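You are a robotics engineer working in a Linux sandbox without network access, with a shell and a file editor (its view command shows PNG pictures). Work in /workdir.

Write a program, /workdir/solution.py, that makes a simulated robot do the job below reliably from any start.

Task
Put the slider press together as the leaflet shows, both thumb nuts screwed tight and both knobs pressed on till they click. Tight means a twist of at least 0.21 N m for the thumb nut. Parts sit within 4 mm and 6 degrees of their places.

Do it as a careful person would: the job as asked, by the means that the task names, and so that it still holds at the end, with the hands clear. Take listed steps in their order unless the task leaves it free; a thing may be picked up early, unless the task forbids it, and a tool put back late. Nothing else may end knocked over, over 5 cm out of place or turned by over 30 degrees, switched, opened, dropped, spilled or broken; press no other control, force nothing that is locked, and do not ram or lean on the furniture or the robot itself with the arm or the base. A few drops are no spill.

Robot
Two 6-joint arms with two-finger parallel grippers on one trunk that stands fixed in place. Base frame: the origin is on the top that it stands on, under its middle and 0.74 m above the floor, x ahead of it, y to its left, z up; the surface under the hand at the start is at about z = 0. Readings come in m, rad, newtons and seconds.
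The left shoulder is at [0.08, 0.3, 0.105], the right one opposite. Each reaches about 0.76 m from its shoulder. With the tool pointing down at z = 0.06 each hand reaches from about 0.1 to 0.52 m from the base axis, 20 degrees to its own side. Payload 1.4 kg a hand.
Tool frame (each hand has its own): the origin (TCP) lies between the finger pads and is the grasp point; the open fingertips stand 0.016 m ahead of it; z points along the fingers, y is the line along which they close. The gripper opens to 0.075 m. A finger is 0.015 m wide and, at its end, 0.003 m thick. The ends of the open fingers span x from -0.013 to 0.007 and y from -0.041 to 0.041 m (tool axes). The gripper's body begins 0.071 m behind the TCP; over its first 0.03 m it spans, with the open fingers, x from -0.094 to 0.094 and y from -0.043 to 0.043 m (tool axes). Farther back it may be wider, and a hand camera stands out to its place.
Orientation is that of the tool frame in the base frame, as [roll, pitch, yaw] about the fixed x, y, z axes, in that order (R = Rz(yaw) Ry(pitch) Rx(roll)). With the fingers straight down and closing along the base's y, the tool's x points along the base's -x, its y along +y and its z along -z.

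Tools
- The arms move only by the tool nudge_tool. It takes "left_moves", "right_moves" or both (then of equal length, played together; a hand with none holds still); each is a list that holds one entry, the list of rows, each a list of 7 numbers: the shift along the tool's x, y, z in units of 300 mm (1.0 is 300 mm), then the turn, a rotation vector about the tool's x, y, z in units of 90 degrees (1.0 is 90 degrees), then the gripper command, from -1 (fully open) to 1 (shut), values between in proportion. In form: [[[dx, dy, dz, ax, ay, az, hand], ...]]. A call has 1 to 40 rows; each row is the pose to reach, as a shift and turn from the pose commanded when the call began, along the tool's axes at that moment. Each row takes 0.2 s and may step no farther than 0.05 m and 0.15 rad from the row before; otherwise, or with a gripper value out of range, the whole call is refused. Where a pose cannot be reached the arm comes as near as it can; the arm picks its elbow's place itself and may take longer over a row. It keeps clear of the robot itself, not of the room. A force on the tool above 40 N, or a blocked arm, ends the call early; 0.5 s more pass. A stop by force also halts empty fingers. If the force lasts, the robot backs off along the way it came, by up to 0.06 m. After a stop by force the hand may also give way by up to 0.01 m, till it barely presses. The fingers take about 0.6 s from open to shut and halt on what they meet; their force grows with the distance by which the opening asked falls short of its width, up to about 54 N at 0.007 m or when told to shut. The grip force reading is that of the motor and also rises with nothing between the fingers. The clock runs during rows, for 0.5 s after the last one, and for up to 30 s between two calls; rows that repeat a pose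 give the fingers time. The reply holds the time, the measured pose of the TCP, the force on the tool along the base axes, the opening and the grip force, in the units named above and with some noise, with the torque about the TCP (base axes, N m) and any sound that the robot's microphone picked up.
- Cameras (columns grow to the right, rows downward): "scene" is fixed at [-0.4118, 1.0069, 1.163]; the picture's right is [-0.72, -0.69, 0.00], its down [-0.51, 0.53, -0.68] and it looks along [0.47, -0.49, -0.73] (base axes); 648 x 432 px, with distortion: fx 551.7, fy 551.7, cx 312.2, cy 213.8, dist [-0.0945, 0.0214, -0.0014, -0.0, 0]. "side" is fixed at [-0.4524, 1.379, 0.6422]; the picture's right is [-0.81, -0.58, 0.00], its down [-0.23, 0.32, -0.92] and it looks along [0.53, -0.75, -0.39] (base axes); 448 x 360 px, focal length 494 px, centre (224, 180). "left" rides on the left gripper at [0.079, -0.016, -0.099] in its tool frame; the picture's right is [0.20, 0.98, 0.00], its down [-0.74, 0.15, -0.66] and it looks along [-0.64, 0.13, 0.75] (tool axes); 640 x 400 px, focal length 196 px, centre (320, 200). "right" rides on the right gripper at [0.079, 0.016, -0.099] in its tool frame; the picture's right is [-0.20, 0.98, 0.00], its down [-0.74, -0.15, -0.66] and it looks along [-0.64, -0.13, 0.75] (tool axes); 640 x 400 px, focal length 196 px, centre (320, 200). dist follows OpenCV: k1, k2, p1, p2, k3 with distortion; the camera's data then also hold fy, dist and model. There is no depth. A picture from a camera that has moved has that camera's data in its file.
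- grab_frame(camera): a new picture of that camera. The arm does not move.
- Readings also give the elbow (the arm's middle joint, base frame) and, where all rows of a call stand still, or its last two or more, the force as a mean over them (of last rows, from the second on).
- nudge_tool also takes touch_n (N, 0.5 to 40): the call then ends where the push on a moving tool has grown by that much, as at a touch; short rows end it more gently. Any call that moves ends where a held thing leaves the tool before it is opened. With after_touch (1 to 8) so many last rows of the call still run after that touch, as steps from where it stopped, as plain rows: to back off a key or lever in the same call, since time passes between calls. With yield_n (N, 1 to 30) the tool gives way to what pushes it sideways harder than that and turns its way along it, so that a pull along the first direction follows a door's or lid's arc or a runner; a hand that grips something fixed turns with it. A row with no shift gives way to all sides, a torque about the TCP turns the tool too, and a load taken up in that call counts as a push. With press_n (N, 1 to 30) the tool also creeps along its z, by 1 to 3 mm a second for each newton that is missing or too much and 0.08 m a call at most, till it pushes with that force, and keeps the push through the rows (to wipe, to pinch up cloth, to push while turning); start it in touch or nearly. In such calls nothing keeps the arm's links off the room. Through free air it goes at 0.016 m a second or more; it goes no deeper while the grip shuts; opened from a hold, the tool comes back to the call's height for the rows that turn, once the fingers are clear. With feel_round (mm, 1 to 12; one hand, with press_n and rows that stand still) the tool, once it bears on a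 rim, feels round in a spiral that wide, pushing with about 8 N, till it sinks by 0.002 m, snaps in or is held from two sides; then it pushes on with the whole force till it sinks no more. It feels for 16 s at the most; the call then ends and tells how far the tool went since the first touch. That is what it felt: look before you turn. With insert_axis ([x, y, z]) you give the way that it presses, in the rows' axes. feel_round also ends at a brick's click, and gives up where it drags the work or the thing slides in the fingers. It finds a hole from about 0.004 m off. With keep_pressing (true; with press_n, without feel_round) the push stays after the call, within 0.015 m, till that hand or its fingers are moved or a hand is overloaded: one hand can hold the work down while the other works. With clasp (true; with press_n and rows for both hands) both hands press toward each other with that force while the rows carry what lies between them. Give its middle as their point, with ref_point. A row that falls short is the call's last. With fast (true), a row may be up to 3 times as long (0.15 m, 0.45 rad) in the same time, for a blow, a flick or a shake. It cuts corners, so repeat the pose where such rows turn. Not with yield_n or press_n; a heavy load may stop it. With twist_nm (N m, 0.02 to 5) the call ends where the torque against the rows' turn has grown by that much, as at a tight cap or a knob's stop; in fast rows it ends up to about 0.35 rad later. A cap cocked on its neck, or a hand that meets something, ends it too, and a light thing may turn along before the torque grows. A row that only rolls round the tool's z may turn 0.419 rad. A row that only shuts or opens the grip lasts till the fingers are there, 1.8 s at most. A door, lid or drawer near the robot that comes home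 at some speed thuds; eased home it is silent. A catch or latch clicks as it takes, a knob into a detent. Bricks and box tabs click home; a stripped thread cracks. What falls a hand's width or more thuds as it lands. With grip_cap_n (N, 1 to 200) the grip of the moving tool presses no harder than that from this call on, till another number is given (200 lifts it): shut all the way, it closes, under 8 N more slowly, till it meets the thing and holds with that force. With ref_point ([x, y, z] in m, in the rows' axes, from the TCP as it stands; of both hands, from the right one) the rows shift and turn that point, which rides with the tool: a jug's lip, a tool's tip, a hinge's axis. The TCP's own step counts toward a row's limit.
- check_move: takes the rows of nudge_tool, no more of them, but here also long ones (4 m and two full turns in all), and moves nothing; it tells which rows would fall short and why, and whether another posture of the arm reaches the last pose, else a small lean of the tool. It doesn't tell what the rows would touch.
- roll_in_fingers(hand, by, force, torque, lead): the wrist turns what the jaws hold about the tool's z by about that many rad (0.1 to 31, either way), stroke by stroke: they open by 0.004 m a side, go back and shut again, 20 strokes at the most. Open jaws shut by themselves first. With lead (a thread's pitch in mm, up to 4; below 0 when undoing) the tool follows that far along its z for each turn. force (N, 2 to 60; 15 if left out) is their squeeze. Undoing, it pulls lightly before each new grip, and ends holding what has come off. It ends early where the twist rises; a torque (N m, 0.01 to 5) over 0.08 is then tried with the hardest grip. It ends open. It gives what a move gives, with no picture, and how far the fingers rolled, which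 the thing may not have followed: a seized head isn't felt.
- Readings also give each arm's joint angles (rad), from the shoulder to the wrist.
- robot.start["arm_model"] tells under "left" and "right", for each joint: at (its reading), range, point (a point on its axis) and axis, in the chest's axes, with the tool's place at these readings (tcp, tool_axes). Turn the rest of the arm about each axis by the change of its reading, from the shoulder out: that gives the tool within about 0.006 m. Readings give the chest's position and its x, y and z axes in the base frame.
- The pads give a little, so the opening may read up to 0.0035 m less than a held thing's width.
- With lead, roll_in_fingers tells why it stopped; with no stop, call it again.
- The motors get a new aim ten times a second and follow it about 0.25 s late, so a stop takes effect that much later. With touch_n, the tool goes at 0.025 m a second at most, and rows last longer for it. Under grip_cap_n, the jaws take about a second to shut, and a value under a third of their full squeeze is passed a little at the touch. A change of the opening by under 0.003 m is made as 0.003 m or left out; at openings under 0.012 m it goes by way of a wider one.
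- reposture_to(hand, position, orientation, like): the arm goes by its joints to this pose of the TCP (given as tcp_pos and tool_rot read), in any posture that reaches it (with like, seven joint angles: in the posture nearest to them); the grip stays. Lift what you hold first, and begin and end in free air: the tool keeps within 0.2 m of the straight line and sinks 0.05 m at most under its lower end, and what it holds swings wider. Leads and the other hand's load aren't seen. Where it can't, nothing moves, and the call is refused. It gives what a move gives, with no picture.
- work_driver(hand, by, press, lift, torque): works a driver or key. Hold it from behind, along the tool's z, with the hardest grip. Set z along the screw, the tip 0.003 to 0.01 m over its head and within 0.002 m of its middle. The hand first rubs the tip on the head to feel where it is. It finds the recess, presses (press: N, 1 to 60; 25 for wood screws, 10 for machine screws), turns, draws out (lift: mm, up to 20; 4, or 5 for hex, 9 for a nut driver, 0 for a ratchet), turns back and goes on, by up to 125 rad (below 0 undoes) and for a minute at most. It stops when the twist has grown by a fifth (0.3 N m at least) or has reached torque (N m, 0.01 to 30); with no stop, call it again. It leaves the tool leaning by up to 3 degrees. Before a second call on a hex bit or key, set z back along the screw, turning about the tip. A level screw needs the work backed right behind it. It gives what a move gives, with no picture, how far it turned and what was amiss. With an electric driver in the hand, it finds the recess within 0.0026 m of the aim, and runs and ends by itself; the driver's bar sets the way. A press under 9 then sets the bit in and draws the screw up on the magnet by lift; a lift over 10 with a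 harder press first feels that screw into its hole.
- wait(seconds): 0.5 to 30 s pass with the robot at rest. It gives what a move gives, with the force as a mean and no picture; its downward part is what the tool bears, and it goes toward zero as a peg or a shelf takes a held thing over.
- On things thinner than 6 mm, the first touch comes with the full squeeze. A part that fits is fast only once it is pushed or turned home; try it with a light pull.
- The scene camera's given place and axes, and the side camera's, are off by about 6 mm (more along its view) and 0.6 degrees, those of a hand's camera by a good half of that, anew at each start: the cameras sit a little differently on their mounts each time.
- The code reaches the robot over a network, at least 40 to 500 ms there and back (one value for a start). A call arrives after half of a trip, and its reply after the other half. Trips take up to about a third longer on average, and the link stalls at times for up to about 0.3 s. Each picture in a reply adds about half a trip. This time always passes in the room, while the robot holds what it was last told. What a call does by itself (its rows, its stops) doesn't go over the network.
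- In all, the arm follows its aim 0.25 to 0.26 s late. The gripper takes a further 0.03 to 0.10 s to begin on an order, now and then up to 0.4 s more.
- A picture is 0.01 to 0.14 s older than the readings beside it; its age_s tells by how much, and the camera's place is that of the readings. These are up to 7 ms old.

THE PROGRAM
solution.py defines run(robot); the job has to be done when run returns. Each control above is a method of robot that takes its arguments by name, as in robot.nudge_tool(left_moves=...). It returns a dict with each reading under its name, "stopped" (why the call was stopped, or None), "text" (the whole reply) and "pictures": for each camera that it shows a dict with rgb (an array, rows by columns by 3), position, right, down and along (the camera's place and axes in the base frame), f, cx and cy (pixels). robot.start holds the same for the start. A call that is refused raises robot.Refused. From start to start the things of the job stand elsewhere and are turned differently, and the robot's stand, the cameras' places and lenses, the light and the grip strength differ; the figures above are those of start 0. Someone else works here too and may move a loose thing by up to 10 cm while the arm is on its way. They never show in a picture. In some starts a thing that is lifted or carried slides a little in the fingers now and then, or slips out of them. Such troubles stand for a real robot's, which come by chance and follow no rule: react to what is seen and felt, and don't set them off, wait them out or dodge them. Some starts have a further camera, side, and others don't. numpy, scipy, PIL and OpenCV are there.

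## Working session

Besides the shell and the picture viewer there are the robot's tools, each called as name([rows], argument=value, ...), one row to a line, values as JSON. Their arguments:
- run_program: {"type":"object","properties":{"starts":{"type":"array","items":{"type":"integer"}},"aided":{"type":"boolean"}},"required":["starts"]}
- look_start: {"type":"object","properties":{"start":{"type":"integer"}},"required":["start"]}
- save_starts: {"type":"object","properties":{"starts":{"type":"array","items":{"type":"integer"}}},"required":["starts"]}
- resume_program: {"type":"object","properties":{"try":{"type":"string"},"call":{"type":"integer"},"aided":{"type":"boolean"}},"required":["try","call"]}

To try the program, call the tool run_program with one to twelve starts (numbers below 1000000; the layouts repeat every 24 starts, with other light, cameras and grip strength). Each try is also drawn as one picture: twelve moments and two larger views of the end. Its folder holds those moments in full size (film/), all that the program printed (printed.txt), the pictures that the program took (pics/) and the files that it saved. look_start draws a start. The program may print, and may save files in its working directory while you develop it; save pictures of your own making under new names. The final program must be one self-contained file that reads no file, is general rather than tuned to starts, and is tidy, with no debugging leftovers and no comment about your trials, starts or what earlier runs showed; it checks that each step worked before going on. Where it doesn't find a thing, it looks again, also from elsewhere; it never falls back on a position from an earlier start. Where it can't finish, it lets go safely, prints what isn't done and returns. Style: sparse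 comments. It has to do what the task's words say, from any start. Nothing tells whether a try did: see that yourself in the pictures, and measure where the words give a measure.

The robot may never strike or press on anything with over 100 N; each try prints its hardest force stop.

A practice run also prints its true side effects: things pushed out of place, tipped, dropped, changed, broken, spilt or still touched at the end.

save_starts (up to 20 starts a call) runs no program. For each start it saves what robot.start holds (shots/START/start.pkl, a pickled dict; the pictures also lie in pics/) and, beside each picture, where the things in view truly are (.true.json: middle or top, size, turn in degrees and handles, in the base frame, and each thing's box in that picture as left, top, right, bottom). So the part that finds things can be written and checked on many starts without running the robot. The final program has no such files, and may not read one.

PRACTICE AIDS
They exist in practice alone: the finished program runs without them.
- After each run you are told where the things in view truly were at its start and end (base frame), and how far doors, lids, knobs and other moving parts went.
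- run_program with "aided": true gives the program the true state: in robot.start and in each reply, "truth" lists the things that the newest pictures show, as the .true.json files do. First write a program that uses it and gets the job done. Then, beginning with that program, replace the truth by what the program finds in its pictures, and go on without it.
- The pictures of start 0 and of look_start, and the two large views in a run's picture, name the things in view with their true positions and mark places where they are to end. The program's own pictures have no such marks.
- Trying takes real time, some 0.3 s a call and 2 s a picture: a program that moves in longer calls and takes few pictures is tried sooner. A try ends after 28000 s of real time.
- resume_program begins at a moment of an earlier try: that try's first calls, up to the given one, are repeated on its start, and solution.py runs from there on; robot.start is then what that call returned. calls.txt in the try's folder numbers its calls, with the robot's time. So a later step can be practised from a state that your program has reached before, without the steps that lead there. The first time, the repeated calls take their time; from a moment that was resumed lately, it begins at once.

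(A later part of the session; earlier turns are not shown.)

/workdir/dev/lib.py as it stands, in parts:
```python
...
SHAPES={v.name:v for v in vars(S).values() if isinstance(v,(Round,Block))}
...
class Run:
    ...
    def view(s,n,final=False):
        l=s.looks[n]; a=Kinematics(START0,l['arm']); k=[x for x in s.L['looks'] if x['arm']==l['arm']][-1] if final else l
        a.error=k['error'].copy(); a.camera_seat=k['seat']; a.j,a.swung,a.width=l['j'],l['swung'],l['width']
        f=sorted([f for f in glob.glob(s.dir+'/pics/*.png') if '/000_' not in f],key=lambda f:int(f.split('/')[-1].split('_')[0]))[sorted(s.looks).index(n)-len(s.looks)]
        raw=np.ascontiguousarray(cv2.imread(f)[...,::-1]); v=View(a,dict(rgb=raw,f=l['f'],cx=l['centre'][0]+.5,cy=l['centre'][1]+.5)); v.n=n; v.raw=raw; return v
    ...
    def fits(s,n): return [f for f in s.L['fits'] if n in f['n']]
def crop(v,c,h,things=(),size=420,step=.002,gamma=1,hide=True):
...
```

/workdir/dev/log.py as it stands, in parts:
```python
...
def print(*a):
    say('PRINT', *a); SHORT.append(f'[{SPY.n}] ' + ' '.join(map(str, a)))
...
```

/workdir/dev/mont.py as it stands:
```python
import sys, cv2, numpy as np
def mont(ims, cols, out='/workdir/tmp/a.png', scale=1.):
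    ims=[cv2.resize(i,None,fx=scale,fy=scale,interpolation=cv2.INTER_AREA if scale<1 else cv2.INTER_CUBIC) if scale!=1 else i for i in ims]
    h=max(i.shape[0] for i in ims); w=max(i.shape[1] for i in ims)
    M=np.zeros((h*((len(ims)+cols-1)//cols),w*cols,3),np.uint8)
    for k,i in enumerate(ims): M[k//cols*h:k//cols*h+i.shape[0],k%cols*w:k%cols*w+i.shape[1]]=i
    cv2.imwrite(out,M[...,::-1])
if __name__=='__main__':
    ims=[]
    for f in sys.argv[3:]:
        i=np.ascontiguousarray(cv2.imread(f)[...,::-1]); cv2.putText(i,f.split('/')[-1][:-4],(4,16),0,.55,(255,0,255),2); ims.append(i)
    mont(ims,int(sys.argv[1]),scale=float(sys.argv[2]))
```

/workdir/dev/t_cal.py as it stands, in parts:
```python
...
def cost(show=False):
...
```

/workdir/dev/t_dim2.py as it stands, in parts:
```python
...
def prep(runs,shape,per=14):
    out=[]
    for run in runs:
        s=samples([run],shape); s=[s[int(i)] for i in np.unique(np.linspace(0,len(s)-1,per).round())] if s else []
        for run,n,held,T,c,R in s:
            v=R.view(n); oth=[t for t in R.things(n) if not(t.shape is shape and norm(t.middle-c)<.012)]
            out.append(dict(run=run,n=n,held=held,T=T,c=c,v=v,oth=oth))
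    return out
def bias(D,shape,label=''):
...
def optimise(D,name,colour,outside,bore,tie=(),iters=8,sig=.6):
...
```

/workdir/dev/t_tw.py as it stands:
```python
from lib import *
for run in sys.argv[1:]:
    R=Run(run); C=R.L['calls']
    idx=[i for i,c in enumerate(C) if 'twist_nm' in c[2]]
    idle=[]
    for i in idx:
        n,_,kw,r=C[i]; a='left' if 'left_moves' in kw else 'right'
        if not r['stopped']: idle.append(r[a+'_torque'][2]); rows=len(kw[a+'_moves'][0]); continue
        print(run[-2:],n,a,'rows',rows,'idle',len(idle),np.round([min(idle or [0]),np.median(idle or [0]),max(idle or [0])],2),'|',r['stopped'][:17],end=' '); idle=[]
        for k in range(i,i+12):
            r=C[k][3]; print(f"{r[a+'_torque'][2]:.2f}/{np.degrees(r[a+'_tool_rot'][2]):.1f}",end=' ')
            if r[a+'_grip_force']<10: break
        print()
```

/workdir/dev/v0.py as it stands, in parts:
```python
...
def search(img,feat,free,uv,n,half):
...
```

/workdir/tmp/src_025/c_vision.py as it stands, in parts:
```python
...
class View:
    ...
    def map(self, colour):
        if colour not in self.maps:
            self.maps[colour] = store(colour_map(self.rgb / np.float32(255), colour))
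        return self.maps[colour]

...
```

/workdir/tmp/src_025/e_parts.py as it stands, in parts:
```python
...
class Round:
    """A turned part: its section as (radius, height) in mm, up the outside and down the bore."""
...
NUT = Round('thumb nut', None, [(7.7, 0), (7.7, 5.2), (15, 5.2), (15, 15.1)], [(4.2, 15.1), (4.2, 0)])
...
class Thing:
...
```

```bash
cd /workdir; show(){ awk -v a=$2 -v b=$3 '$1>=a && $1<=b' runs/025_start$1/log.txt | cut -c1-5,18-190; echo; }; show 120 446 476; show 127 140 192 | grep -v settle | head -50
```

```text
 447   press [0.98, 0.57] [ 0.1  0.5 -0.2  0.1 -0.1 -0.2]
 447   LOCATE [0.98, 0.57, 0.76, 0.76, 0.7, 0.3, 0.29, 0.16] [   0.4 -106.1  115.4] tilt [ 0.3 -0. ] true-est [-0.4 -0.9 -0.9] t0
 447 === advance left thumb nut
 447 move left thumb nut@[ 403.1 -239.9   17.2]t0 cost 3.4 steep 45 at [ 0.   0.  10.5] open 0.045 cpu 0
 447 close_on left thumb nut@[ 403.1 -239.9   17.2]t0 cost 3.4 steep 45 at [ 0.   0.  10.5] open 0.045
 449  still thumb nut True [0.74] [-0.6 -1.3  0.  -0.  -0.   0. ] true-est [0.6 1.4 1. ] t0
 451  still thumb nut True [0.82] [ 0.5  3.1 -0.1 -0.  -0.   0. ] true-est [ 0.1 -1.7  1. ] t0
 454  settle [-0.5 -0.3  0.9 -0.1 -0.1 -0.1]
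 457  settle [ 0.3  0.2 -0.9  0.1  0.1  0.1]
 458  grip 0 -> 28.8 54.2
 460 held [0.56] 0.62 28 [ 5.7 -0.  -5.7  0.   5.7 -0.3] w 28.8
 460 insert left left thumb nut
 460 PRINT left thumb nut: the thumb nut sits badly in the fingers
 460 recover Trouble('the thumb nut sits badly in the fingers') left thumb nut
 461  put_down left 
 463   held [0.69] 0.69 1 [ 1.2 -0.  -1.2 -0.   0.7  0.1] w 28.8
 466   grip 45 -> 44.9 0.0
 467 === advance left thumb nut
 467 move left thumb nut@[ 380.  -100.    17.7]t0 cost 0.9 steep 23 at [ 0.   0.  10.5] open 0.045 cpu 0
 467 close_on left thumb nut@[ 380.  -100.    17.7]t0 cost 0.9 steep 23 at [ 0.   0.  10.5] open 0.045
 469  still thumb nut True [0.37] [-1.6  0.4 -0.   0.  -0.   0. ] true-est [  0.8 -12.    0.5] t0
 471  still thumb nut False [0.22] [-0.4 -0.5 -0.   0.   0.   0. ] true-est [  1.2 -11.5   0.5] t0
 471 PRINT left thumb nut: a thumb nut is not where it was
 471 recover Lost('a thumb nut is not where it was') left thumb nut
 472  inspect thumb nut@[ 378.  -100.1   17.7]t0

 141  held [0.73] 0.73 1 [ 0.3 -0.  -0.2  0.1  0.2  0.1] w 58.2
 141  press [0.84] [-1.1  0.3  0.6 -0.2  0.4  0. ]
 141  SIGHT [-0.3 42.2 40.2] tilt [0.3 0.2] true-est [0.3 0.7 0.8] t1 F [-1.0, 0.1, -1.6]
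 143  held [0.72] 0.72 1 [-0.1 -0.  -0.9  0.1 -0.5  0.2] w 58.2
 143  press [0.82] [-1.   0.4  0.5 -0.1  0.4  0. ]
 143  SIGHT [-0.9 41.  29.6] tilt [-0.2  0.7] true-est [-0.   0.7 -0.6] t0 F [-0.6, 0.4, -1.4]
 145  held [0.66] 0.66 1 [-0.1 -0.1  0.1  0.1 -0.1  0.1] w 58.2
 145  press [0.83] [-0.4  1.1  0.3 -0.1  0.2  0.1]
 145  SIGHT [-0.3 41.2 19.5] tilt [-0.2  0.3] true-est [ 0.3  0.7 -0.5] t0 F [8.6, 1.6, 1.5]
 146  leave right ring@[ 355.5 -105.8   41. ]t0 left ring
 147   grip 67 -> 67.2 0.1
 149   press [0.88] [-2.   0.9  0.7 -0.3  0.4  0.1]
 149   LOCATE [0.88, 0.69, 0.69, 0.51, 0.36, 0.31, 0.35, 0.36] [ 0.5 41.6 19.4] tilt [0.1 0.2] true-est [-0.5  0.3 -0.4] t0
 149 === advance left ring
 149 === advance right ring
 149 move right ring@[195.1 336.4  21.1]t0 cost 3.6 steep 45 at [ 0.  0. 26.] open 0.075 cpu 0
 149 close_on right ring@[195.1 336.4  21.1]t0 cost 3.6 steep 45 at [ 0.  0. 26.] open 0.075
 152  still ring True [0.6] [ 0.7  1.2 -0.3 -0.   0.  -0. ] true-est [-0.7 -1.   0.1] t0
 154  still ring True [0.56] [-0.1  2.2  0.1 -0.4  0.1  0. ] true-est [-0.6 -3.4 -0. ] t0
 154 PRINT right ring: the right arm does not reach there
 154 recover Trouble('the right arm does not reach there') right ring
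 155 === advance right ring
 155 move left ring@[195.7 340.   21. ]t0 cost 3.6 steep 30 at [ 0.  0. 26.] open 0.075 cpu 0
 155 close_on left ring@[195.7 340.   21. ]t0 cost 3.6 steep 30 at [ 0.  0. 26.] open 0.075
 160  still ring True [0.38] [-0.6 -2.1 -0.2 -0.1  0.   0.1] true-est [-0.  -1.4  0.1] t0
 164  grip 0 -> 58.8 50.7
 166 held [0.74] 0.74 1 [-0.1  0.   0.3 -0.  -0.4  0. ] w 58.8
 166 insert left right ring
 166 PRINT right ring: the ring sits badly in the fingers
 166 recover Trouble('the ring sits badly in the fingers') right ring
 167  put_down left 
 170   held [0.67] 0.67 1 [ 0.2  0.  -0.4 -0.  -0.1  0.1] w 58.8
 173   grip 75 -> 75.0 0.1
 174 === advance right ring
 174 move right ring@[400. 140.  29.]t0 cost 1.7 steep 30 at [ 0.  0. 26.] open 0.075 cpu 0
 174 close_on right ring@[400. 140.  29.]t0 cost 1.7 steep 30 at [ 0.  0. 26.] open 0.075
 179  still ring True [0.6] [-1.2 -0.4 -0.4  0.  -0.  -0. ] true-est [-1.   1.7  0.4] t0
 181  still ring True [0.59] [-1.1  1.4 -0.4  0.  -0.  -0. ] true-est [0.1 0.3 0.8] t0
 188  grip 0 -> 58.8 51.0
 190 held [0.74] 0.74 1 [-0.7 -0.1 -0.2  0.   0.1 -0.2] w 58.8
 190 insert right right ring
 191  !! nudge_tool stopped in row 4 (right hand): the held thing left the tool; the commanded pose is now the measured one {'stopped in row 4 (right hand)': 'the held thing left
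 191 PRINT right ring: a ring slipped out of the fingers
 191 recover Lost('a ring slipped out of the fingers') right ring
 192  grip 9 -> 9.9 0.1
```

```bash
cd /workdir; show(){ awk -v a=$2 -v b=$3 '$1>=a && $1<=b' runs/025_start$1/log.txt | cut -c1-5,18-190; echo; }; show 129 140 200 | grep -v "settle\|press" | head -44; show 143 95 122 | grep -v settle; cd dev; python3 t_tw.py 025_start120 025_start122 025_start126 025_start127 025_start129 025_start130 025_start136 025_start142 025_start143 | cut -c1-200
```

```text
 141  held [0.85] 0.85 1 [-0.3 -0.  -0.1 -0.  -0.4  0.1] w 50.2
 141  SIGHT [-48.8  33.9 132.4] tilt [0.2 0.1] true-est [-0.2  0.1 -0.4] t1 F [4.4, 0.1, 3.1]
 143  held [0.79] 0.79 1 [ 0.2 -0.  -0.2  0.  -0.1 -0.1] w 50.2
 143  SIGHT [-3.1 40.1 44.6] tilt [0.3 0.3] true-est [ 2.1 -0.1 -0.6] t0 F [-1.6, 0.0, 2.5]
 148  held [0.82] 0.82 1 [ 0.1  0.  -0.3 -0.  -0.1  0.3] w 50.2
 148  SIGHT [-0.9 40.5 32.4] tilt [ 0.1 -0. ] true-est [ 1.9  0.5 -0.4] t0 F [-0.7, -0.2, -2.2]
 153  held [0.83] 0.83 1 [ 0.   0.  -0.1 -0.  -0.1  0.1] w 50.2
 153  SIGHT [ 0.9 42.3 33.8] tilt [-0.4 -0.1] true-est [ 2.2 -0.3 -0.8] t1 F [-0.4, -0.1, 1.0]
 155  held [0.81] 0.81 1 [ 0.2  0.  -0.3 -0.   0.1  0.1] w 49.9
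 155  SIGHT [ 0.2 42.4 29.8] tilt [-0.6 -0.2] true-est [1.9 0.6 0.2] t1 F [0.6, -2.2, 7.2]
 160  held [0.81] 0.81 1 [ 0.1  0.  -0.2 -0.   0.1  0.1] w 49.9
 160  SIGHT [-0.2 42.2 31.8] tilt [0.2 0.1] true-est [ 2.2  0.8 -0.8] t0 F [0.0, -0.4, 0.1]
 162  held [0.83] 0.83 1 [ 0.1  0.   0.   0.   0.2 -0.3] w 50.2
 162  SIGHT [-0.1 42.1 29.2] tilt [-0.1  0.6] true-est [ 2.1  0.9 -0.2] t1 F [-9.0, -1.0, 7.3]
 165  held [0.79] 0.79 1 [ 0.1  0.  -0.1 -0.   0.   0.2] w 50.2
 165  SIGHT [ 0.6 41.7 33.1] tilt [ 0.2 -0.2] true-est [ 2.4  0.3 -0.1] t0 F [-0.7, 0.9, -0.2]
 167  held [0.82] 0.82 1 [-0.1  0.   0.1  0.   0.2 -0.2] w 50.2
 167  SIGHT [ 9.9 41.8 30.7] tilt [-2.2  0.1] true-est [1.3 0.1 0.3] t3 F [1.8, 0.1, 3.3]
 170  held [0.8] 0.8 1 [ 0.   0.  -0.1 -0.  -0.1  0.2] w 50.2
 170  SIGHT [-2.5 42.1 33.8] tilt [ 0.2 -0.2] true-est [ 2.5 -0.1 -0.8] t1 F [0.8, 0.0, -0.3]
 175  held [0.79] 0.79 1 [-0. -0.  0.  0. -0. -0.] w 49.9
 175  SIGHT [-1.3 42.5 32.8] tilt [-0.  -0.1] true-est [ 2.3  0.5 -0.8] t1 F [-1.2, -0.1, -0.5]
 177  held [0.79] 0.79 1 [ 0.2  0.  -0.3 -0.   0.3  0.1] w 49.9
 177  SIGHT [ 0.6 42.  29.7] tilt [-0.5 -0.3] true-est [2.4 0.  0.3] t1 F [-7.6, -1.3, 6.2]
 182  held [0.82] 0.82 1 [-0.2  0.   0.2  0.  -0.1 -0.1] w 49.9
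 182  SIGHT [-2.  43.4 31.7] tilt [0.4 0.1] true-est [ 2.9  0.6 -0.7] t0 F [-1.1, -0.5, -0.5]
 185  held [0.81] 0.81 1 [-0.  0.  0. -0. -0.  0.] w 49.9
 185  SIGHT [-0.2 43.9 32.9] tilt [ 0.1 -0. ] true-est [ 3.1  0.1 -0.9] t1 F [1.1, 0.9, -0.5]
 187  held [0.78] 0.78 1 [ 0.2 -0.  -0.1 -0.   0.4  0. ] w 49.9
 187  SIGHT [ 7.7 44.4 30.5] tilt [-1.5 -0.1] true-est [2.4 0.6 0.5] t2 F [-2.1, 0.0, 1.9]
 190  held [0.76] 0.76 1 [ 0.1  0.1 -0.4 -0.  -0.1  0.3] w 49.9
 190  SIGHT [-1.3 40.4 33.3] tilt [ 0.  -0.3] true-est [ 3.3  0.6 -0.3] t1 F [-0.4, 0.4, 0.5]
 193  held [0.82] 0.82 1 [ 0.1  0.  -0.  -0.   0.1  0. ] w 49.9
 193  SIGHT [-0.6 41.1 32.5] tilt [0.2 0.2] true-est [ 3.5 -0.1 -0.5] t1 F [1.0, 0.5, 0.2]
 195  held [0.79] 0.79 1 [-0.1  0.   0.2  0.   0.3 -0.3] w 49.9
 195  SIGHT [ 8.1 40.9 30.5] tilt [-1.6  0.3] true-est [2.  0.1 0.5] t2 F [-0.4, 0.8, 1.2]
 195 PRINT left disc: the disc hangs up
 195 recover Trouble('the disc hangs up') left disc
 196  put_down left 
 198   held [0.86] 0.86 1 [-0.4  0.   0.3 -0.  -0.6  0.1] w 49.9

  96  still disc True [0.77] [ 0.5 -0.1  0.1 -0.  -0.1 -0. ] true-est [1.4 0.7 0.5] t0
 100  grip 0 -> 50.2 55.0
 102 held [0.84] 0.84 1 [-0.7 -0.1 -0.5  0.  -1.  -0. ] w 50.2
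 102 insert left left disc
 104  held [0.79] 0.79 1 [ 0.5 -0.1 -0.4 -0.   0.7  0. ] w 50.2
 104  press [0.82] [-2.1  0.5  0.5 -0.   0.   0.1]
 104  SIGHT [  2.8  40.2 126.4] tilt [ 0.4 -0. ] true-est [ 0.2 -0.2  0.6] t0 F [-8.1, -1.0, -6.0]
 106  held [0.9] 0.9 1 [ 0.2 -0.  -0.7  0.  -0.5 -0. ] w 50.2
 106  press [0.72] [-0.3  0.4  1.  -0.4 -0.3 -0. ]
 106  SIGHT [ 0.9 40.5 42.5] tilt [-0.3 -0.1] true-est [ 1.2  0.5 -0.5] t0 F [5.4, -0.9, 1.6]
 109  held [0.94] 0.94 1 [-0.1 -0.  -0.   0.  -0.2 -0. ] w 50.2
 109  press [0.82] [-1.  -0.3  0.3 -0.1  0.2 -0.1]
 109  SIGHT [-0.2 42.6 33.8] tilt [-0.7  0.5] true-est [1.3 0.4 0.2] t0 F [-1.0, -0.2, -0.1]
 111  held [0.87] 0.87 1 [ 0.8 -0.1 -0.8 -0.   0.7 -0. ] w 50.2
 111  press [0.76] [-0.6  0.3  0.  -0.   0.   0. ]
 111  SIGHT [-2.2 42.  26.3] tilt [ 0.8 -0.1] true-est [ 2.1 -0.  -1.3] t1 F [0.8, 0.7, 3.0]
 112  leave left disc@[356.1 287.7  32.7]t0 left disc
 113   grip 59 -> 59.2 0.1
 115   press [0.82] [-1.5  0.6  0.6 -0.1  0.1 -0. ]
 115   LOCATE [0.82, 0.88, 0.92, 0.91] [-2.  42.  27.3] tilt [ 0.4 -0.1] true-est [ 1.9  0.  -2.3] t0
 115 PRINT left disc: a disc does not sit on its seat
 115 recover Lost('a disc does not sit on its seat') left disc
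 120  press [0.89] [ 0.3  0.6 -0.2 -0.4  0.  -0.1]
 120  LOCATE [0.89, 0.83, 0.88, 0.91] [-1.7 42.7 29.9] tilt [ 0.  -1.1] true-est [ 1.7 -0.6 -4.9] t0
 120 === advance left disc
 120 move left disc@[356.5 287.7  35.9]t1 cost 0.0 steep 1 at [0.  0.  8.5] open 0.067 cpu 0
 120 close_on left disc@[356.5 287.7  35.9]t1 cost 0.0 steep 1 at [0.  0.  8.5] open 0.067
 122  still disc True [0.87] [-1.2 -1.5 -0.7 -0.2 -0.8 -0. ] true-est [ 2.9  0.9 -4.2] t0

20 439 left rows 2 idle 32 [-0.06  0.11  0.15] | stopped in row 18 -0.08/103.0 0.20/102.7 0.28/101.7 0.38/100.0 0.43/98.1 0.45/96.6 0.08/94.3 
20 643 left rows 2 idle 34 [0.05 0.12 0.6 ] | stopped in row 4  -0.14/-97.4 0.17/-97.6 0.41/-98.1 0.44/-99.4 0.50/-101.0 0.08/-104.0 
22 475 left rows 19 idle 18 [0.02 0.1  0.33] | stopped in row 4  -0.17/-149.3 0.18/-149.8 0.32/-150.0 0.44/-151.3 0.54/-153.1 0.10/-155.8 
22 614 left rows 19 idle 18 [0.04 0.1  0.15] | stopped in row 7  -0.12/-131.6 0.14/-131.8 0.28/-132.6 0.36/-134.5 0.35/-136.2 0.42/-137.7 0.49/-139.6 0.08/-142.4 
26 476 left rows 2 idle 32 [0.01 0.11 0.16] | stopped in row 18 -0.10/109.3 0.13/108.8 0.29/108.0 0.36/106.4 0.36/104.5 0.44/102.9 0.08/100.5 
26 640 left rows 2 idle 32 [-0.02  0.08  0.14] | stopped in row 17 -0.10/156.2 0.12/155.9 0.22/154.5 0.16/152.1 0.22/150.6 0.31/148.9 0.42/147.1 0.34/145.4 0.42/143.6 0.09/141.2 
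27 587 right rows 19 idle 18 [0.07 0.12 0.24] | stopped in row 4  -0.12/-93.3 0.22/-93.6 0.35/-94.3 0.45/-96.1 0.47/-98.0 0.13/-100.5 
27 731 right rows 19 idle 18 [0.09 0.13 0.16] | stopped in row 6  -0.08/-141.3 0.21/-141.5 0.30/-142.7 0.38/-144.0 0.36/-146.3 0.33/-148.6 0.27/-151.0 0.27/-153.2 0.19/-155.3 0.24/-157.2 0.28/-158.3 0
29 560 left rows 19 idle 18 [0.06 0.09 0.14] | stopped in row 8  -0.01/-178.1 0.15/-178.4 0.37/-179.3 0.41/179.5 0.46/177.7 0.09/174.9 
29 736 left rows 2 idle 32 [0.01 0.1  0.15] | stopped in row 17 -0.09/164.0 0.16/163.7 0.31/162.5 0.36/161.2 0.41/159.2 0.36/157.3 0.39/154.7 0.33/152.4 0.24/150.4 0.20/147.9 0.05/145.7 0.19/144.0 
30 440 left rows 2 idle 32 [0.04 0.14 0.19] | stopped in row 18 -0.10/116.3 0.18/116.1 0.34/115.1 0.38/113.0 0.41/111.5 0.45/109.6 0.47/107.9 0.10/105.4 
30 599 left rows 19 idle 18 [0.02 0.12 0.19] | stopped in row 5  -0.04/-124.2 0.19/-124.6 0.34/-125.6 0.40/-127.3 0.46/-129.0 0.48/-130.8 0.07/-133.6 
36 507 left rows 19 idle 18 [-0.03  0.07  0.13] | stopped in row 7  -0.09/168.5 0.35/168.4 0.34/166.8 0.42/165.3 0.44/163.5 0.12/161.4 
36 668 right rows 2 idle 32 [0.03 0.1  0.19] | stopped in row 18 0.03/156.6 0.22/156.3 0.32/154.7 0.36/153.1 0.43/151.3 0.46/149.4 0.07/147.2 
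42 452 left rows 2 idle 32 [-0.03  0.09  0.16] | stopped in row 18 0.01/71.6 0.18/71.3 0.36/70.4 0.38/68.7 0.44/67.1 0.02/64.7 
42 624 left rows 2 idle 34 [0.06 0.1  0.52] | stopped in row 4  -0.24/-97.7 0.04/-98.0 0.31/-98.2 0.42/-99.3 0.53/-100.7 0.06/-104.1 
43 478 left rows 2 idle 32 [0.01 0.09 0.15] | stopped in row 18 -0.09/112.9 0.17/112.6 0.32/111.3 0.41/109.7 0.41/107.9 0.05/105.7 
43 610 left rows 19 idle 18 [0.01 0.1  0.19] | stopped in row 4  0.00/-121.8 0.22/-122.1 0.33/-122.8 0.42/-124.3 0.46/-125.9 0.07/-129.0 
```

```bash
cd /workdir/dev; python3 - <<'E'
from lib import *
R=Run('025_start120'); print({t['name']:t.get('size') for l in R.L['looks'][:30] for t in l['truth']})
ims=[]
for run,n in (('025_start120',460),('025_start120',451),('025_start129',153),('025_start143',115)):
    R=Run(run); v=R.view(n); F=[f for f in R.fits(n) if len(f['things'])==1 and f['things'][0][0]!='base plate']
    f=F[0]; a,b,T=f['things'][0]; h=1.5*SHAPES[a].radius; c=Thing(SHAPES[a],b).middle
    ims.append(np.vstack([crop(v,c,h,[],size=330),crop(v,c,h,[Thing(SHAPES[a],b)],size=330),crop(v,c,h,[Thing(SHAPES[a],T)],size=330)]))
cv2.imwrite('../tmp/a.png',np.hstack(ims)[...,::-1])
E
```

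```text
{'press bridge': [0.248, 0.036, 0.012], 'forming disc': [0.051, 0.051, 0.012], 'forming ring': [0.06, 0.06, 0.042], 'plunger': [0.051, 0.051, 0.106], 'guide bush': [0.028, 0.028, 0.022], 'thumb nut': [0.03, 0.03, 0.015], 'press knob': [0.034, 0.034, 0.034], 'ground round panel': [0.218, 0.006, 0.052], 'panel holder': [0.25, 0.05, 0.016], 'blue board': [0.27, 0.28, 0.008], 'press base': [0.26, 0.13, 0.129], 'leaflet': [0.42, 0.193, 0.265], 'ground chuck panel': [0.218, 0.006, 0.052]}
```

View /workdir/tmp/a.png

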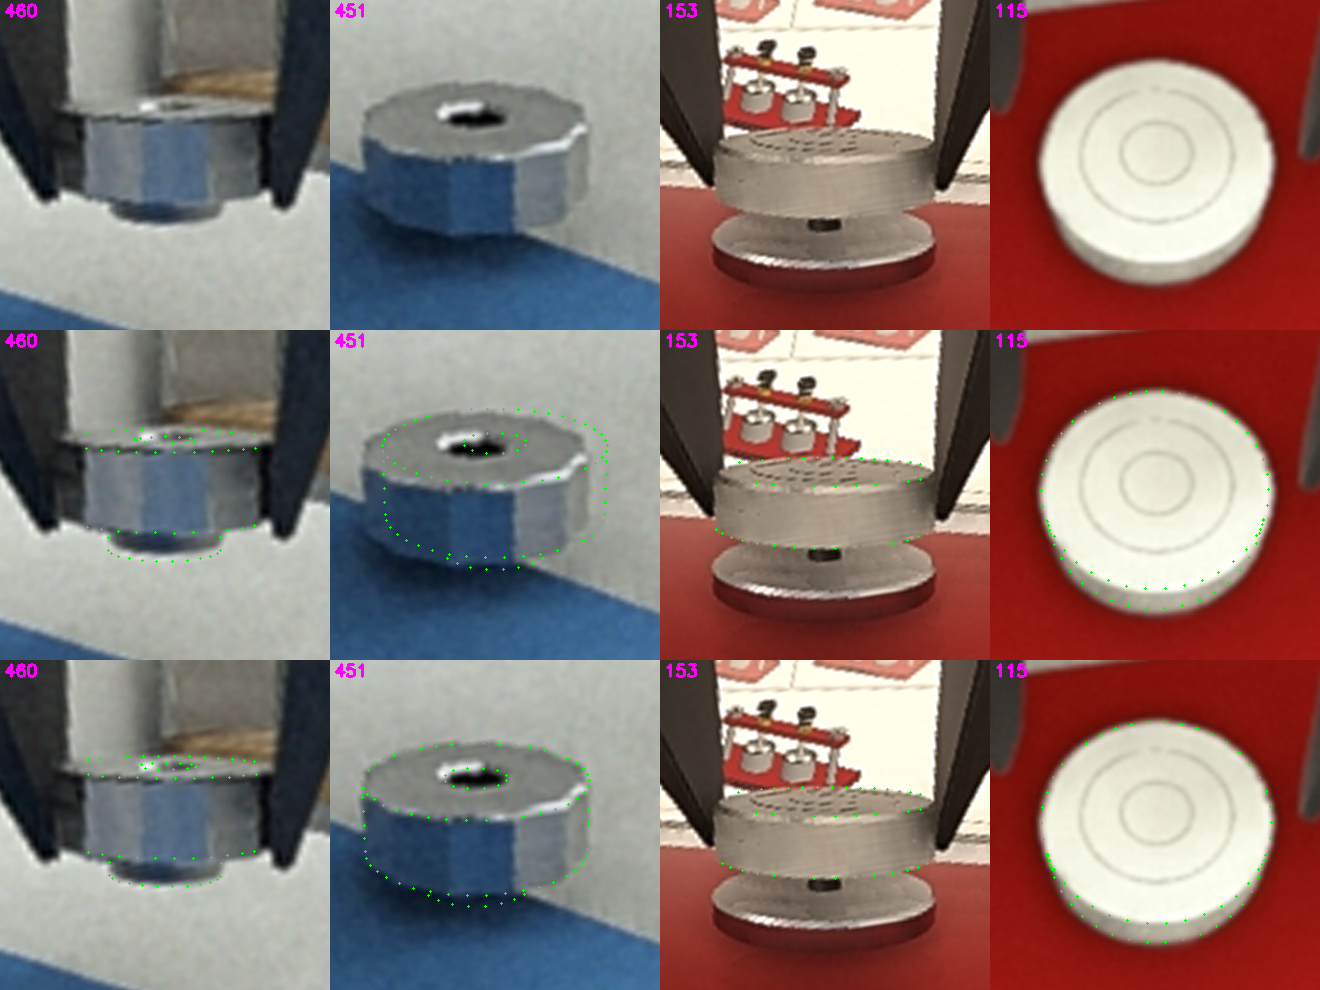

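```bash
cd /workdir; sed -n 1,144p src/c_vision.py; grep -n "def by_motion" -A4 src/*.py; grep -n "find_edges\|find_outline\|fit(" src/*.py | grep -v "^src/h_"| cut -c1-170
```

```text
# ---------------------------------------------------------------- pictures

def store(image):
    return np.round(255 * image).astype(np.uint16 if image.ndim == 3 else np.uint8)


def sample(stored, uv):
    uv = uv.astype(np.float32)
    return cv2.remap(stored, uv[..., 0], uv[..., 1], cv2.INTER_LINEAR, borderMode=cv2.BORDER_CONSTANT) / np.float32(255)


def ramp(x, a, b):
    return np.clip((x - a) / (b - a), 0, 1)


def colour_map(rgb, colour):
    r, g, b = np.moveaxis(rgb, -1, 0)
    if colour == 'red':
        return ramp((r - np.maximum(g, b)) / (r + 20), .2, .45)
    if colour == 'blue':
        return ramp((b - r) / (b + 20), .2, .4)
    if colour == 'yellow':
        return ramp((np.minimum(r, 1.4 * g) - b) / (r + 20), .3, .55) * ramp(g / (r + 1), .4, .55)
    if colour == 'white':
        return ramp(rgb.min(-1), 70, 110) * ramp(rgb.min(-1) / (rgb.max(-1) + 1), .55, .7)
    if colour == 'black':
        return ramp(rgb.max(-1), 125, 85) * ramp(rgb.max(-1) - rgb.min(-1), 45, 25)


class View:
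    """A picture from a hand camera, with the camera's pose in the base frame."""

    def __init__(self, arm, picture):
        self.arm, self.j, self.swung, self.width = arm, arm.j.copy(), arm.swung, arm.width
        self.f, self.centre = picture['f'], np.array([picture['cx'], picture['cy']]) - .5
        self.rgb = store(cv2.GaussianBlur(np.float32(picture['rgb']), (0, 0), .7))
        self.maps = {}
        self.deviation = np.zeros(6)
        self.update()
        self.mask_hand()

    def mask_hand(self):
        own, hand = self.from_tool(), np.zeros(self.rgb.shape[:2], np.uint8)
        slices = [[(x, y, z) for x in (max(back, -.065), FINGER_FRONT) for y in (0, thick)] for z, back, thick in FINGER]
        solids = [on_finger(np.vstack(pair), side, self.width) for pair in zip(slices, slices[1:]) for side in (-1, 1)]
        solids.append(np.array([(x, y, z) for x, z in ((-.094, -.076), (.01, -.058), (.01, -.11)) for y in (-.043, .043)]))
        for X in solids:
            cv2.fillConvexPoly(hand, cv2.convexHull(np.round(own.project(X) * 8).astype(np.int32)), 1, shift=3)
        hand[[0, -1]] = hand[:, [0, -1]] = 1
        self.free = store(1. - cv2.dilate(hand, np.ones((3, 3))))

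    def from_tool(self):
        """The same picture with the camera's pose in the tool frame."""
        own = copy.copy(self)
        own.C = self.arm.camera_in_tool()
        return own

    @property
    def eye(self):
        return self.C[:3, 3]

    def update(self):
        C, self.by_error = self.arm.camera_pose(self.j, self.swung)
        self.C = moved(C, self.deviation)

    def map(self, colour):
        if colour not in self.maps:
            self.maps[colour] = store(colour_map(self.rgb / np.float32(255), colour))
        return self.maps[colour]

    def project(self, X):
        Y = (X - self.eye) @ self.C[:3, :3]
        return np.where(Y[..., 2:] > .02, self.f * Y[..., :2] / np.maximum(Y[..., 2:], .02) + self.centre, -99)

    def sees(self, X):
        return sample(self.free, self.project(X).reshape(1, -1, 2)).reshape(X.shape[:-1]) > .99

    def rays(self, uv):
        return np.concatenate([(uv - self.centre) / self.f, np.ones(uv.shape[:-1] + (1,))], -1) @ self.C[:3, :3].T

    def find_edges(self, X, outward, reach, colour=None, inside=True):
        """Looks across a predicted outline for its edge; gives offsets, strengths and picture normals."""
        uv, n = self.project(X), unit((outward @ self.C[:3, :3])[:, :2])
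        s = np.arange(-reach - 3, reach + 3.01, .5)
        grid = uv[:, None] + n[:, None] * s[:, None]
        rgb, free = sample(self.rgb, grid), sample(self.free, grid)
        slope = norm(rgb[:, 7:-5] - rgb[:, 5:-7], axis=2)
        valid = (free[:, :-12] > .99) & (free[:, 12:] > .99)
        seen = valid[:, valid.shape[1] // 2].copy()
        if colour:
            m = sample(self.map(colour), grid)
            m = m if inside else 1 - m
            valid &= np.minimum(m[:, :-12], m[:, 2:-10]) - np.maximum(m[:, 12:], m[:, 10:-2]) > .4
        valid[:, 1:-1] &= (slope[:, 1:-1] >= slope[:, :-2]) & (slope[:, 1:-1] >= slope[:, 2:])
        valid[:, [0, -1]] = False
        s = s[6:-6]
        best = np.argmax(valid * slope * np.exp(-.5 * (s / reach) ** 2), 1)
        i, k = np.arange(len(X)), np.clip(best, 1, len(s) - 2)
        a, b, c = slope[i, k - 1], slope[i, k], slope[i, k + 1]
        offset = s[k] + .25 * np.clip((a - c) / np.minimum(a - 2 * b + c, -1e-6), -1, 1)
        return uv + n * offset[:, None], n, b * valid[i, best], seen

    def misfit(self, X, uv, n):
        """Distances of projected points from their edges, and the derivative by each point."""
        Y = (X - self.eye) @ self.C[:3, :3]
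        z = np.maximum(Y[:, 2:], .02)
        r = np.sum((self.f * Y[:, :2] / z + self.centre - uv) * n, 1)
        return r, self.f / z * np.c_[n, -np.sum(n * Y[:, :2] / z, 1)] @ self.C[:3, :3].T


def by_motion(gradient, X, origin):
    return np.c_[gradient, np.cross(X - origin, gradient)]


# ---------------------------------------------------------------- outlines
# An outline is a set of points on a thing's visible edges, with the direction across each edge.

def across(X, tangent, outward, eye):
    m = unit(np.cross(X - eye, tangent))
    return m * np.sign(np.sum(m * outward, -1, keepdims=True))


def slab_outline(half, z0, z1, rounding, eye, step):
    corners = np.array([[1, -1], [1, 1], [-1, 1], [-1, -1]]) * (np.array(half) - rounding)
    points, normals = [], []
    for a, b in zip(corners, np.roll(corners, -1, 0)):
        t = np.r_[unit(b - a), 0]
        out = np.cross(t, UP)
        facing = (eye[:2] - a) @ out[:2] > 0
        s = np.linspace(.04, .96, max(2, round(norm(b - a) / step)))[:, None]
        X = np.c_[a + (b - a) * s, np.full(len(s), z0 + rounding if facing else z1 - rounding)]
        m = across(X, t, out + (-UP if facing else UP), eye)
        points.append(X + rounding * m)
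        normals.append(m)
    return np.vstack(points), np.vstack(normals)


def circle_outline(centre, radius, eye, n=24):
    a = (np.arange(n) + .5) * 2 * np.pi / n
    out = np.c_[np.cos(a), np.sin(a), 0 * a]
    X = centre + radius * out
    return X, across(X, np.cross(UP, out), out, eye)
src/c_vision.py:113:def by_motion(gradient, X, origin):
src/c_vision.py-114-    return np.c_[gradient, np.cross(X - origin, gradient)]
src/c_vision.py-115-
src/c_vision.py-116-
src/c_vision.py-117-# ---------------------------------------------------------------- outlines
src/c_vision.py:83:    def find_edges(self, X, outward, reach, colour=None, inside=True):
src/c_vision.py:105:    def misfit(self, X, uv, n):
src/d_calib.py:27:                uv, n, strength, _ = own.find_edges(X, m, reach, 'black')
src/d_calib.py:28:                r, g = own.misfit(X, uv, n)
src/d_calib.py:60:            uv, n, strength, _ = view.find_edges(apply(T, X), m @ T[:3, :3].T, reach, self.colour, inside)
src/d_calib.py:65:    def misfit(self, view, X, uv, n):
src/d_calib.py:69:        r, g = view.misfit(W, uv, n)
src/d_calib.py:134:                    r, by_camera, by_mark = mark.misfit(view, *edges)
src/i_find.py:27:        frame = fit([panel], best_views(views, panel.middle), best[1], [.005, .005, 1e-4, 1e-4, 1e-4, .05], (5, 3, 2))
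src/i_find.py:125:        fit([trial], views, pose(p=trial.centre), [.003, .003, .0005, .005, .005, .1], (3, 2), world.things)
src/i_find.py:186:            fit([part], views, pose(p=part.centre), [.004, .004, .002, .15, .15, .15], (3, 2, 2), world.things)
src/i_find.py:207:        fit([part], near, pose(about(2, yaw), part.middle), [.005, .008, .004, .04, .03, .05], (6, 4, 3, 2), world.things)
src/m_look.py:94:        fit([part], views, pose(p=was), spread, (6, 3, 2), others)
src/m_look.py:104:            fit([part], [view], arm.T @ pose(p=ANCHOR + [x, 0, z]), [.002, .0003, .002, .006, .06, .02], (6, 3, 2), others)
src/m_look.py:118:        press = fit(pieces, [view], self.world.base, [.002, .002, .001, .005, .005, .01], (6, 3, 2), others)
src/m_look.py:137:            fit([probe], [view], pose(p=probe.T[:3, 3]), [play, play, .0015, lean, lean, .02], (5, 3, 2), others)
```

```bash
cd /workdir/dev; nproc; cat > t_dim5.py <<'E'
from t_dim2 import *
import multiprocessing as mp
cv2.setNumThreads(1)
RUNS=['025_start120','025_start122','025_start127','025_start141','025_start142','025_start129','025_start136']
D=prep(RUNS,NUT,12)
def go(k):
    if k==0:
        bias(D,NUT,'now ')
        for r,c,h,rc in ((14.7,0,4,7.7),(14.7,.7,4,7.7),(14.8,1,4,7.7),(14.7,0,4.5,7.7)):
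            out=[(rc,0),(rc,h)]+([(r-c,h),(r,h+c),(r,15-c),(r-c,15)] if c else [(r,h),(r,15)])
            bias(D,Round('thumb nut',None,out,[(4.2,15),(4.2,0)]),f'{r} {c} {h} ')
    else:
        new=optimise(D,'thumb nut',None,[(7.7,0),(7.7,4),(14.7,4),(14.7,15)],[(4.3,15),(4.3,0)],[(0,1,0),(1,2,1),(2,3,0),(3,4,1),(4,5,0),(0,5,1),(0,None,1)]); bias(D,new)
        new=optimise(D,'thumb nut',None,[(7.7,0),(7.7,4),(14,4),(14.8,4.8),(14.8,14.2),(14,15)],[(4.3,15),(4.3,0)],[(0,1,0),(1,2,1),(3,4,0),(5,6,1),(6,7,0),(0,7,1),(0,None,1)]); bias(D,new)
with mp.Pool(2) as P: P.map(go,[0,1],1)
E
time python3 t_dim5.py
```

```text
2
now thumb nut: 20h 0.0±1.3 (1.1,0.80) 20r 0.8±5.0 (4.0,0.57) 22h 0.3±0.8 (0.9,0.78) 22r 8.0±7.2 (3.9,0.60) 27h 1.1±1.3 (0.8,0.78) 27r 0.2±3.0 (1.1,0.80) 41h -7.0±3.9 (0.7,0.74) 42h -0.2±0.8 (0.3,0.77) 42r -1.4±6.0 (0.4,0.71) 29h -1.4±0.7 (0.3,0.74) 29r -1.1±0.8 (0.2,0.78) 36h -1.2±1.0 (0.9,0.79) 36r -0.6±0.8 (0.4,0.79) 
14.7 0 4 thumb nut: 20h 2.4±1.8 (0.9,0.79) 20r -0.9±4.4 (4.0,0.52) 22h 1.9±1.3 (0.7,0.73) 22r 6.3±5.4 (4.0,0.54) 27h 2.5±1.4 (0.9,0.70) 27r -0.6±1.9 (1.3,0.73) 41h -1.9±4.6 (0.4,0.75) 42h 0.9±2.3 (0.4,0.72) 42r -3.6±5.9 (0.3,0.68) 29h 0.5±0.6 (0.2,0.74) 29r -2.1±0.2 (0.3,0.73) 36h -0.8±1.2 (0.8,0.65) 36r -1.5±1.7 (0.4,0.75) 
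thumb nut [(7.3, 0.0), (7.3, 4.2), (14.9, 4.2), (14.9, 14.8)] [(4.4, 14.8), (4.4, 0.0)]
thumb nut: 20h 1.8±1.6 (0.9,0.77) 20r -0.2±4.6 (4.3,0.57) 22h 2.0±1.0 (0.6,0.78) 22r 7.6±6.3 (3.9,0.57) 27h 3.2±1.4 (0.9,0.75) 27r 0.5±2.4 (1.3,0.76) 41h -2.5±3.1 (0.4,0.79) 42h 1.1±1.4 (0.3,0.72) 42r -1.7±6.2 (0.3,0.71) 29h 0.1±0.5 (0.2,0.75) 29r -0.9±0.3 (0.4,0.77) 36h -0.5±0.6 (0.7,0.66) 36r -0.1±1.4 (0.4,0.79) 
14.7 0.7 4 thumb nut: 20h -2.4±1.5 (0.9,0.78) 20r -4.0±4.4 (3.9,0.51) 22h -2.3±1.2 (0.6,0.74) 22r 2.6±7.2 (3.8,0.53) 27h -1.0±1.3 (0.9,0.71) 27r -3.5±8.4 (1.4,0.74) 41h -4.4±1.7 (0.5,0.70) 42h -2.8±1.8 (0.4,0.72) 42r -4.2±4.7 (0.6,0.66) 29h -2.9±0.5 (0.2,0.76) 29r -5.5±0.6 (0.5,0.72) 36h -4.8±1.0 (0.7,0.72) 36r -5.2±1.7 (0.3,0.67) 
14.8 1 4 thumb nut: 20h -3.9±1.7 (0.9,0.78) 20r -2.7±5.1 (4.0,0.53) 22h -3.6±1.2 (0.7,0.75) 22r 2.7±7.6 (3.9,0.53) 27h -1.8±1.3 (0.9,0.71) 27r -4.2±8.4 (1.5,0.70) 41h -5.6±1.5 (0.5,0.73) 42h -3.6±1.3 (0.5,0.71) 42r -4.8±4.5 (0.7,0.63) 29h -3.8±0.6 (0.2,0.77) 29r -5.8±0.8 (0.6,0.73) 36h -5.9±1.0 (0.7,0.71) 36r -6.5±1.1 (0.5,0.67) 
14.7 0 4.5 thumb nut: 20h 0.9±1.8 (0.9,0.78) 20r -2.1±4.5 (4.0,0.54) 22h 0.5±0.9 (0.8,0.76) 22r 5.4±6.0 (3.9,0.56) 27h 1.3±1.4 (0.8,0.75) 27r -1.2±2.8 (1.2,0.77) 41h -5.2±3.6 (0.5,0.77) 42h -0.1±1.4 (0.3,0.75) 42r -3.8±6.0 (0.3,0.71) 29h -1.4±0.5 (0.1,0.74) 29r -2.9±0.2 (0.3,0.77) 36h -1.9±0.8 (0.7,0.67) 36r -2.0±1.4 (0.4,0.78) 
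thumb nut [(7.1, 0.0), (7.1, 3.9), (14.3, 3.9), (15.1, 4.6), (15.1, 14.7), (14.7, 15.0)] [(4.4, 15.0), (4.4, 0.0)]
thumb nut: 20h 1.6±1.7 (0.8,0.76) 20r -0.0±4.6 (4.3,0.58) 22h 1.5±1.7 (0.7,0.76) 22r 7.7±6.7 (3.9,0.58) 27h 3.2±1.8 (0.9,0.71) 27r 0.7±2.7 (1.4,0.74) 41h -2.4±2.9 (0.4,0.74) 42h 1.2±1.7 (0.5,0.68) 42r -1.4±5.6 (0.3,0.70) 29h -0.4±0.5 (0.2,0.75) 29r -0.8±0.4 (0.4,0.73) 36h -0.9±0.6 (0.7,0.68) 36r -0.5±1.2 (0.4,0.75) 
real	0m5.576s
user	0m8.031s
sys	0m0.459s
```

```bash
cd /workdir; python3 - <<'E'
import glob,re,numpy as np
for f in sorted(glob.glob('runs/02[345]*/log.txt')):
    move='';first=False
    for l in open(f):
        if ' close_on ' in l: m=re.search(r'close_on \w+ ([a-z ]+)@.*t(\d+) cost.*steep (\d+)',l); move=m.groups(); first=True
        m=re.search(r'held \[(.*?)\] (\S+) (\d+) \[(.*?)\] w (\S+)',l)
        if m:
            x=np.array(m[4].split(),float)
            if np.hypot(x[0],x[2])>2.2 or abs(x[4])>4 or int(m[3])>1 and float(m[2])<.55: print(f[7:17].replace('_start',' '),l[:4],*move,'F' if first else ' ',m[1],m[2],m[3],x[[0,2,4]],m[5])
            first=False
E
```

```text
3 1/l  143 ring 1 8 F 0.59 0.69 28 [-0.4  2.3 -0.5] 58.1
3 1/l  317 plunger 11 19   0.63 0.63 1 [-0.9  2.3 -0.5] 11.0
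3 1/l  724 bush 0 15 F 0.69 0.69 1 [-2.3  1.2 -0.1] 26.6
3 1/l  821 knob 0 15 F 0.74 0.74 1 [-1.8  1.3 -1.2] 33.1
3 1/l  854 knob 0 15 F 0.7 0.7 1 [-2.4  2.8 -1.2] 33.1
3 1/l  900 knob 0 15 F 0.7 0.7 1 [-2.   2.9 -1.2] 32.7
3 53/  528 ring 9 9   0.77 0.77 1 [ 0.9 -2.3 -0. ] 58.9
3 53/  600 plunger 0 15   0.6 0.68 28 [-1.9  4.4  1.6] 10.9
3 53/  623 plunger 0 23 F 0.85 0.85 1 [ 1.2 -3.1  0. ] 10.8
3 53/ 1040 bush 0 23 F 0.65 0.65 1 [-1.9  2.1  0.7] 26.7
3 53/ 1362 bush 0 23 F 0.7 0.7 1 [-2.   1.7  0.1] 26.2
3 59/  166 ring 0 8 F 0.43 0.49 28 [-1.1  1.7 -3.6] 58.7
3 59/  168 ring 0 8   0.61 0.61 1 [ 1.6 -2.8  1.3] 58.7
3 59/  188 ring 0 8   0.6 0.61 28 [-0.6 -2.3 -0.4] 58.7
3 59/  681 bush 0 23 F 0.68 0.68 1 [-2.2  2.7  1.1] 25.9
3 59/  788 bush 0 22 F 0.75 0.75 1 [-1.3  2.   1.3] 26.6
3 59/  896 bush 0 22 F 0.7 0.7 1 [-1.9  1.3  0. ] 26.5
3 59/ 1015 bush 0 23 F 0.71 0.71 1 [-2.2  1.5  0.3] 26.5
3 59/ 1350 bush 0 22 F 0.72 0.72 1 [-2.   1.3  0. ] 26.6
3 60/  145 ring 0 8   0.55 0.75 28 [-0.7  4.3 -1.7] 58.3
3 60/  306 bridge 3 12   0.89 0.89 1 [ 1.3  2.8 -0.1] 35.5
3 60/  318 bridge 3 12   0.9 0.9 1 [ 0.9  2.8 -0.1] 35.2
3 60/  328 bridge 3 12   0.66 0.66 1 [ 1.8 -3.8  1.2] 35.2
3 60/  330 bridge 3 12   0.85 0.85 1 [-1.7  3.9 -0.8] 35.2
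3 60/  702 bush 0 23 F 0.59 0.72 28 [-3.1  4.2 -0.8] 26.5
3 60/  729 bush 0 45   0.59 0.7 28 [-3.   4.6 -3.5] 27.0
3 60/  760 bush 0 15   0.55 0.67 28 [-8.6  5.9 -9.7] 27.0
3 60/  776 knob 0 23 F 0.64 0.64 1 [-3.5  2.3 -1.9] 33.0
3 60/  812 knob 0 23 F 0.59 0.62 28 [-3.3  4.5 -0.8] 33.0
3 60/  833 knob 0 30 F 0.67 0.67 1 [-1.8  3.1 -0.3] 33.0
3 60/  835 knob 0 30   0.66 0.66 1 [-1.6  1.8 -0.6] 33.0
3 60/  866 knob 0 23 F 0.62 0.62 1 [-1.7  2.8 -1. ] 33.0
4 104  124 ring 0 0 F 0.59 0.61 28 [-1.5  1.7 -0.8] 58.9
4 104  126 ring 0 0   0.77 0.77 1 [ 1.1 -2.3  1.8] 58.9
4 104  473 thumb nut 0 0 F 0.55 0.73 28 [-2.   2.2 -1.9] 28.2
4 104  475 thumb nut 0 0   0.6 0.6 1 [ 0.9 -0.7  5.7] 28.2
4 104  496 thumb nut 0 8   0.59 0.7 28 [-1.   0.5 -5.3] 28.8
4 96/  167 ring 0 22   0.59 0.69 28 [ 0.5  4.1 -1.6] 58.3
4 96/  230 plunger 16 23   0.57 0.7 28 [-1.8  4.6  2.5] 10.8
5 120  180 ring 0 15   0.79 0.79 1 [-1.6  2.9 -0.6] 58.3
5 120  217 plunger 0 8   0.59 0.7 28 [-2.1  4.6  1.9] 11.0
5 120  243 plunger 16 23   0.6 0.7 28 [-2.   5.1  2.2] 11.0
5 120  460 thumb nut 0 45 F 0.56 0.62 28 [ 5.7 -5.7  5.7] 28.8
5 120  825 knob 180 30 F 0.56 0.56 28 [ 0.9 -2.4  2. ] 32.8
5 120  827 knob 180 30   0.48 0.48 28 [ 0.7 -1.3  0.2] 32.8
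5 122  212 ring 0 45   0.68 0.68 1 [ 1.7 -2.   1.1] 58.9
5 122  324 bridge 0 0 F 0.88 0.88 1 [-3.2  2.2 -1.6] 35.7
5 122  792 knob 123 5 F 0.54 0.54 28 [ 0.5 -0.1  0.9] 32.4
5 122  795 knob 123 5   0.51 0.51 28 [ 0.1 -0.1  0.1] 32.4
5 123  203 ring 0 0 F 0.48 0.55 28 [-0.1 -2.7  0.4] 58.9
5 123  219 ring 0 0   0.68 0.68 1 [-0.8  2.2  0.2] 58.9
5 126  216 plunger 0 8   0.63 0.63 1 [-0.9  2.2  0.8] 10.8
5 126  261 bridge 3 43 F 0.08 0.65 28 [-1.7  1.7 15.3] 63.2
5 126  299 bridge 0 0 F 0.89 0.89 1 [-0.   2.3  1.9] 35.6
5 127  221 ring 0 22   0.8 0.8 1 [-1.2  2.3 -0.7] 59.1
5 127  279 plunger 0 38 F 0.79 0.79 1 [-0.9  2.2 -0.6] 11.1
5 127  436 bridge 3 13   0.72 0.72 1 [ 1.6 -2.6  1.1] 35.7
5 127  607 thumb nut 2 6 F 0.59 0.69 28 [-0.2  0.4 -4.5] 28.2
5 127  609 thumb nut 2 6   0.4 0.8 28 [2.7 3.6 1.9] 28.2
5 127  613 thumb nut 2 6   0.59 0.72 28 [-1.3  1.9  0.1] 28.2
5 127  618 thumb nut 2 6   0.58 0.72 28 [ 2.4 -3.2  1.5] 28.2
5 129  299 ring 0 0 F 0.55 0.65 28 [-2.9  2.5 -0.1] 58.9
5 129  301 ring 0 0   0.88 0.88 1 [ 1.  -2.8  0.7] 58.9
5 129  349 plunger 0 8   0.59 0.66 28 [-2.1  4.8 -0.5] 10.7
5 129  579 thumb nut 0 15 F 0.48 0.54 28 [ 2.2 -4.   2.4] 28.7
5 130  107 disc 0 15   0.72 0.72 1 [-0.1  0.2 -4.8] 50.5
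5 130  159 ring 11 11 F 0.73 0.73 1 [ 1.4 -2.4 -0.7] 58.9
5 136  211 ring 0 0   0.62 0.62 1 [-0.8  2.3 -0.8] 58.4
5 136  691 bush 180 45   0.6 0.6 1 [-1.   3.4  4.6] 26.7
5 136  894 bush 180 45 F 0.54 0.6 28 [-1.5  2.2  0.6] 26.5
5 136  896 bush 180 45   0.53 0.6 28 [ 2.7 -4.1  1.2] 26.5
5 136  967 knob 0 30 F 0.8 0.8 1 [-1.2  2.5  0.4] 32.4
5 141  129 disc 9 6   0.7 0.7 1 [ 1.5 -1.7  0.7] 49.6
5 141  299 bridge 0 15   0.53 0.53 28 [ 0.1 -0.2  0.2] 35.6
5 142  119 disc 1 31   0.73 0.73 1 [-0.9  2.1 -2.4] 50.2
5 142  124 disc 1 31   0.7 0.7 1 [ 1.8 -2.4  0.3] 50.2
5 142  168 ring 2 2 F 0.62 0.62 1 [-2.2  0.5 -2.4] 58.9
5 142  213 plunger 0 7   0.53 0.64 28 [-1.8  4.7  2.1] 10.9
5 142  755 bush 0 8 F 0.82 0.82 1 [0.9 2.3 0.7] 26.6
5 142  897 bush 0 8 F 0.77 0.77 1 [0.1 2.4 0.4] 25.9
5 142  920 bush 0 8 F 0.76 0.76 1 [-0.   2.3  0.6] 25.9
5 142 1000 bush 0 8 F 0.76 0.76 1 [0.  2.5 0.3] 25.9
5 143  158 ring 0 0   0.6 0.6 1 [-0.7  2.3  0.3] 58.2
5 143  167 ring 0 0   0.59 0.68 28 [ 0.7 -3.1  1.2] 58.2
5 143  225 plunger 0 8   0.53 0.64 28 [-2.1  4.7  2. ] 10.8
5 143  823 knob 0 45   0.48 0.48 28 [ 0.1 -0.4 -0.4] 32.9
5 143  828 knob 0 45   0.53 0.53 28 [-0.3  0.4  0. ] 32.9
5 143  833 knob 0 45   0.53 0.53 28 [ 0.1 -0.1  0.2] 32.9
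5 143  838 knob 0 45   0.49 0.49 28 [ 0.2 -0.4  0.1] 32.9
5 143  840 knob 0 45   0.51 0.51 28 [ 0.3 -0.4  0.1] 32.9
```

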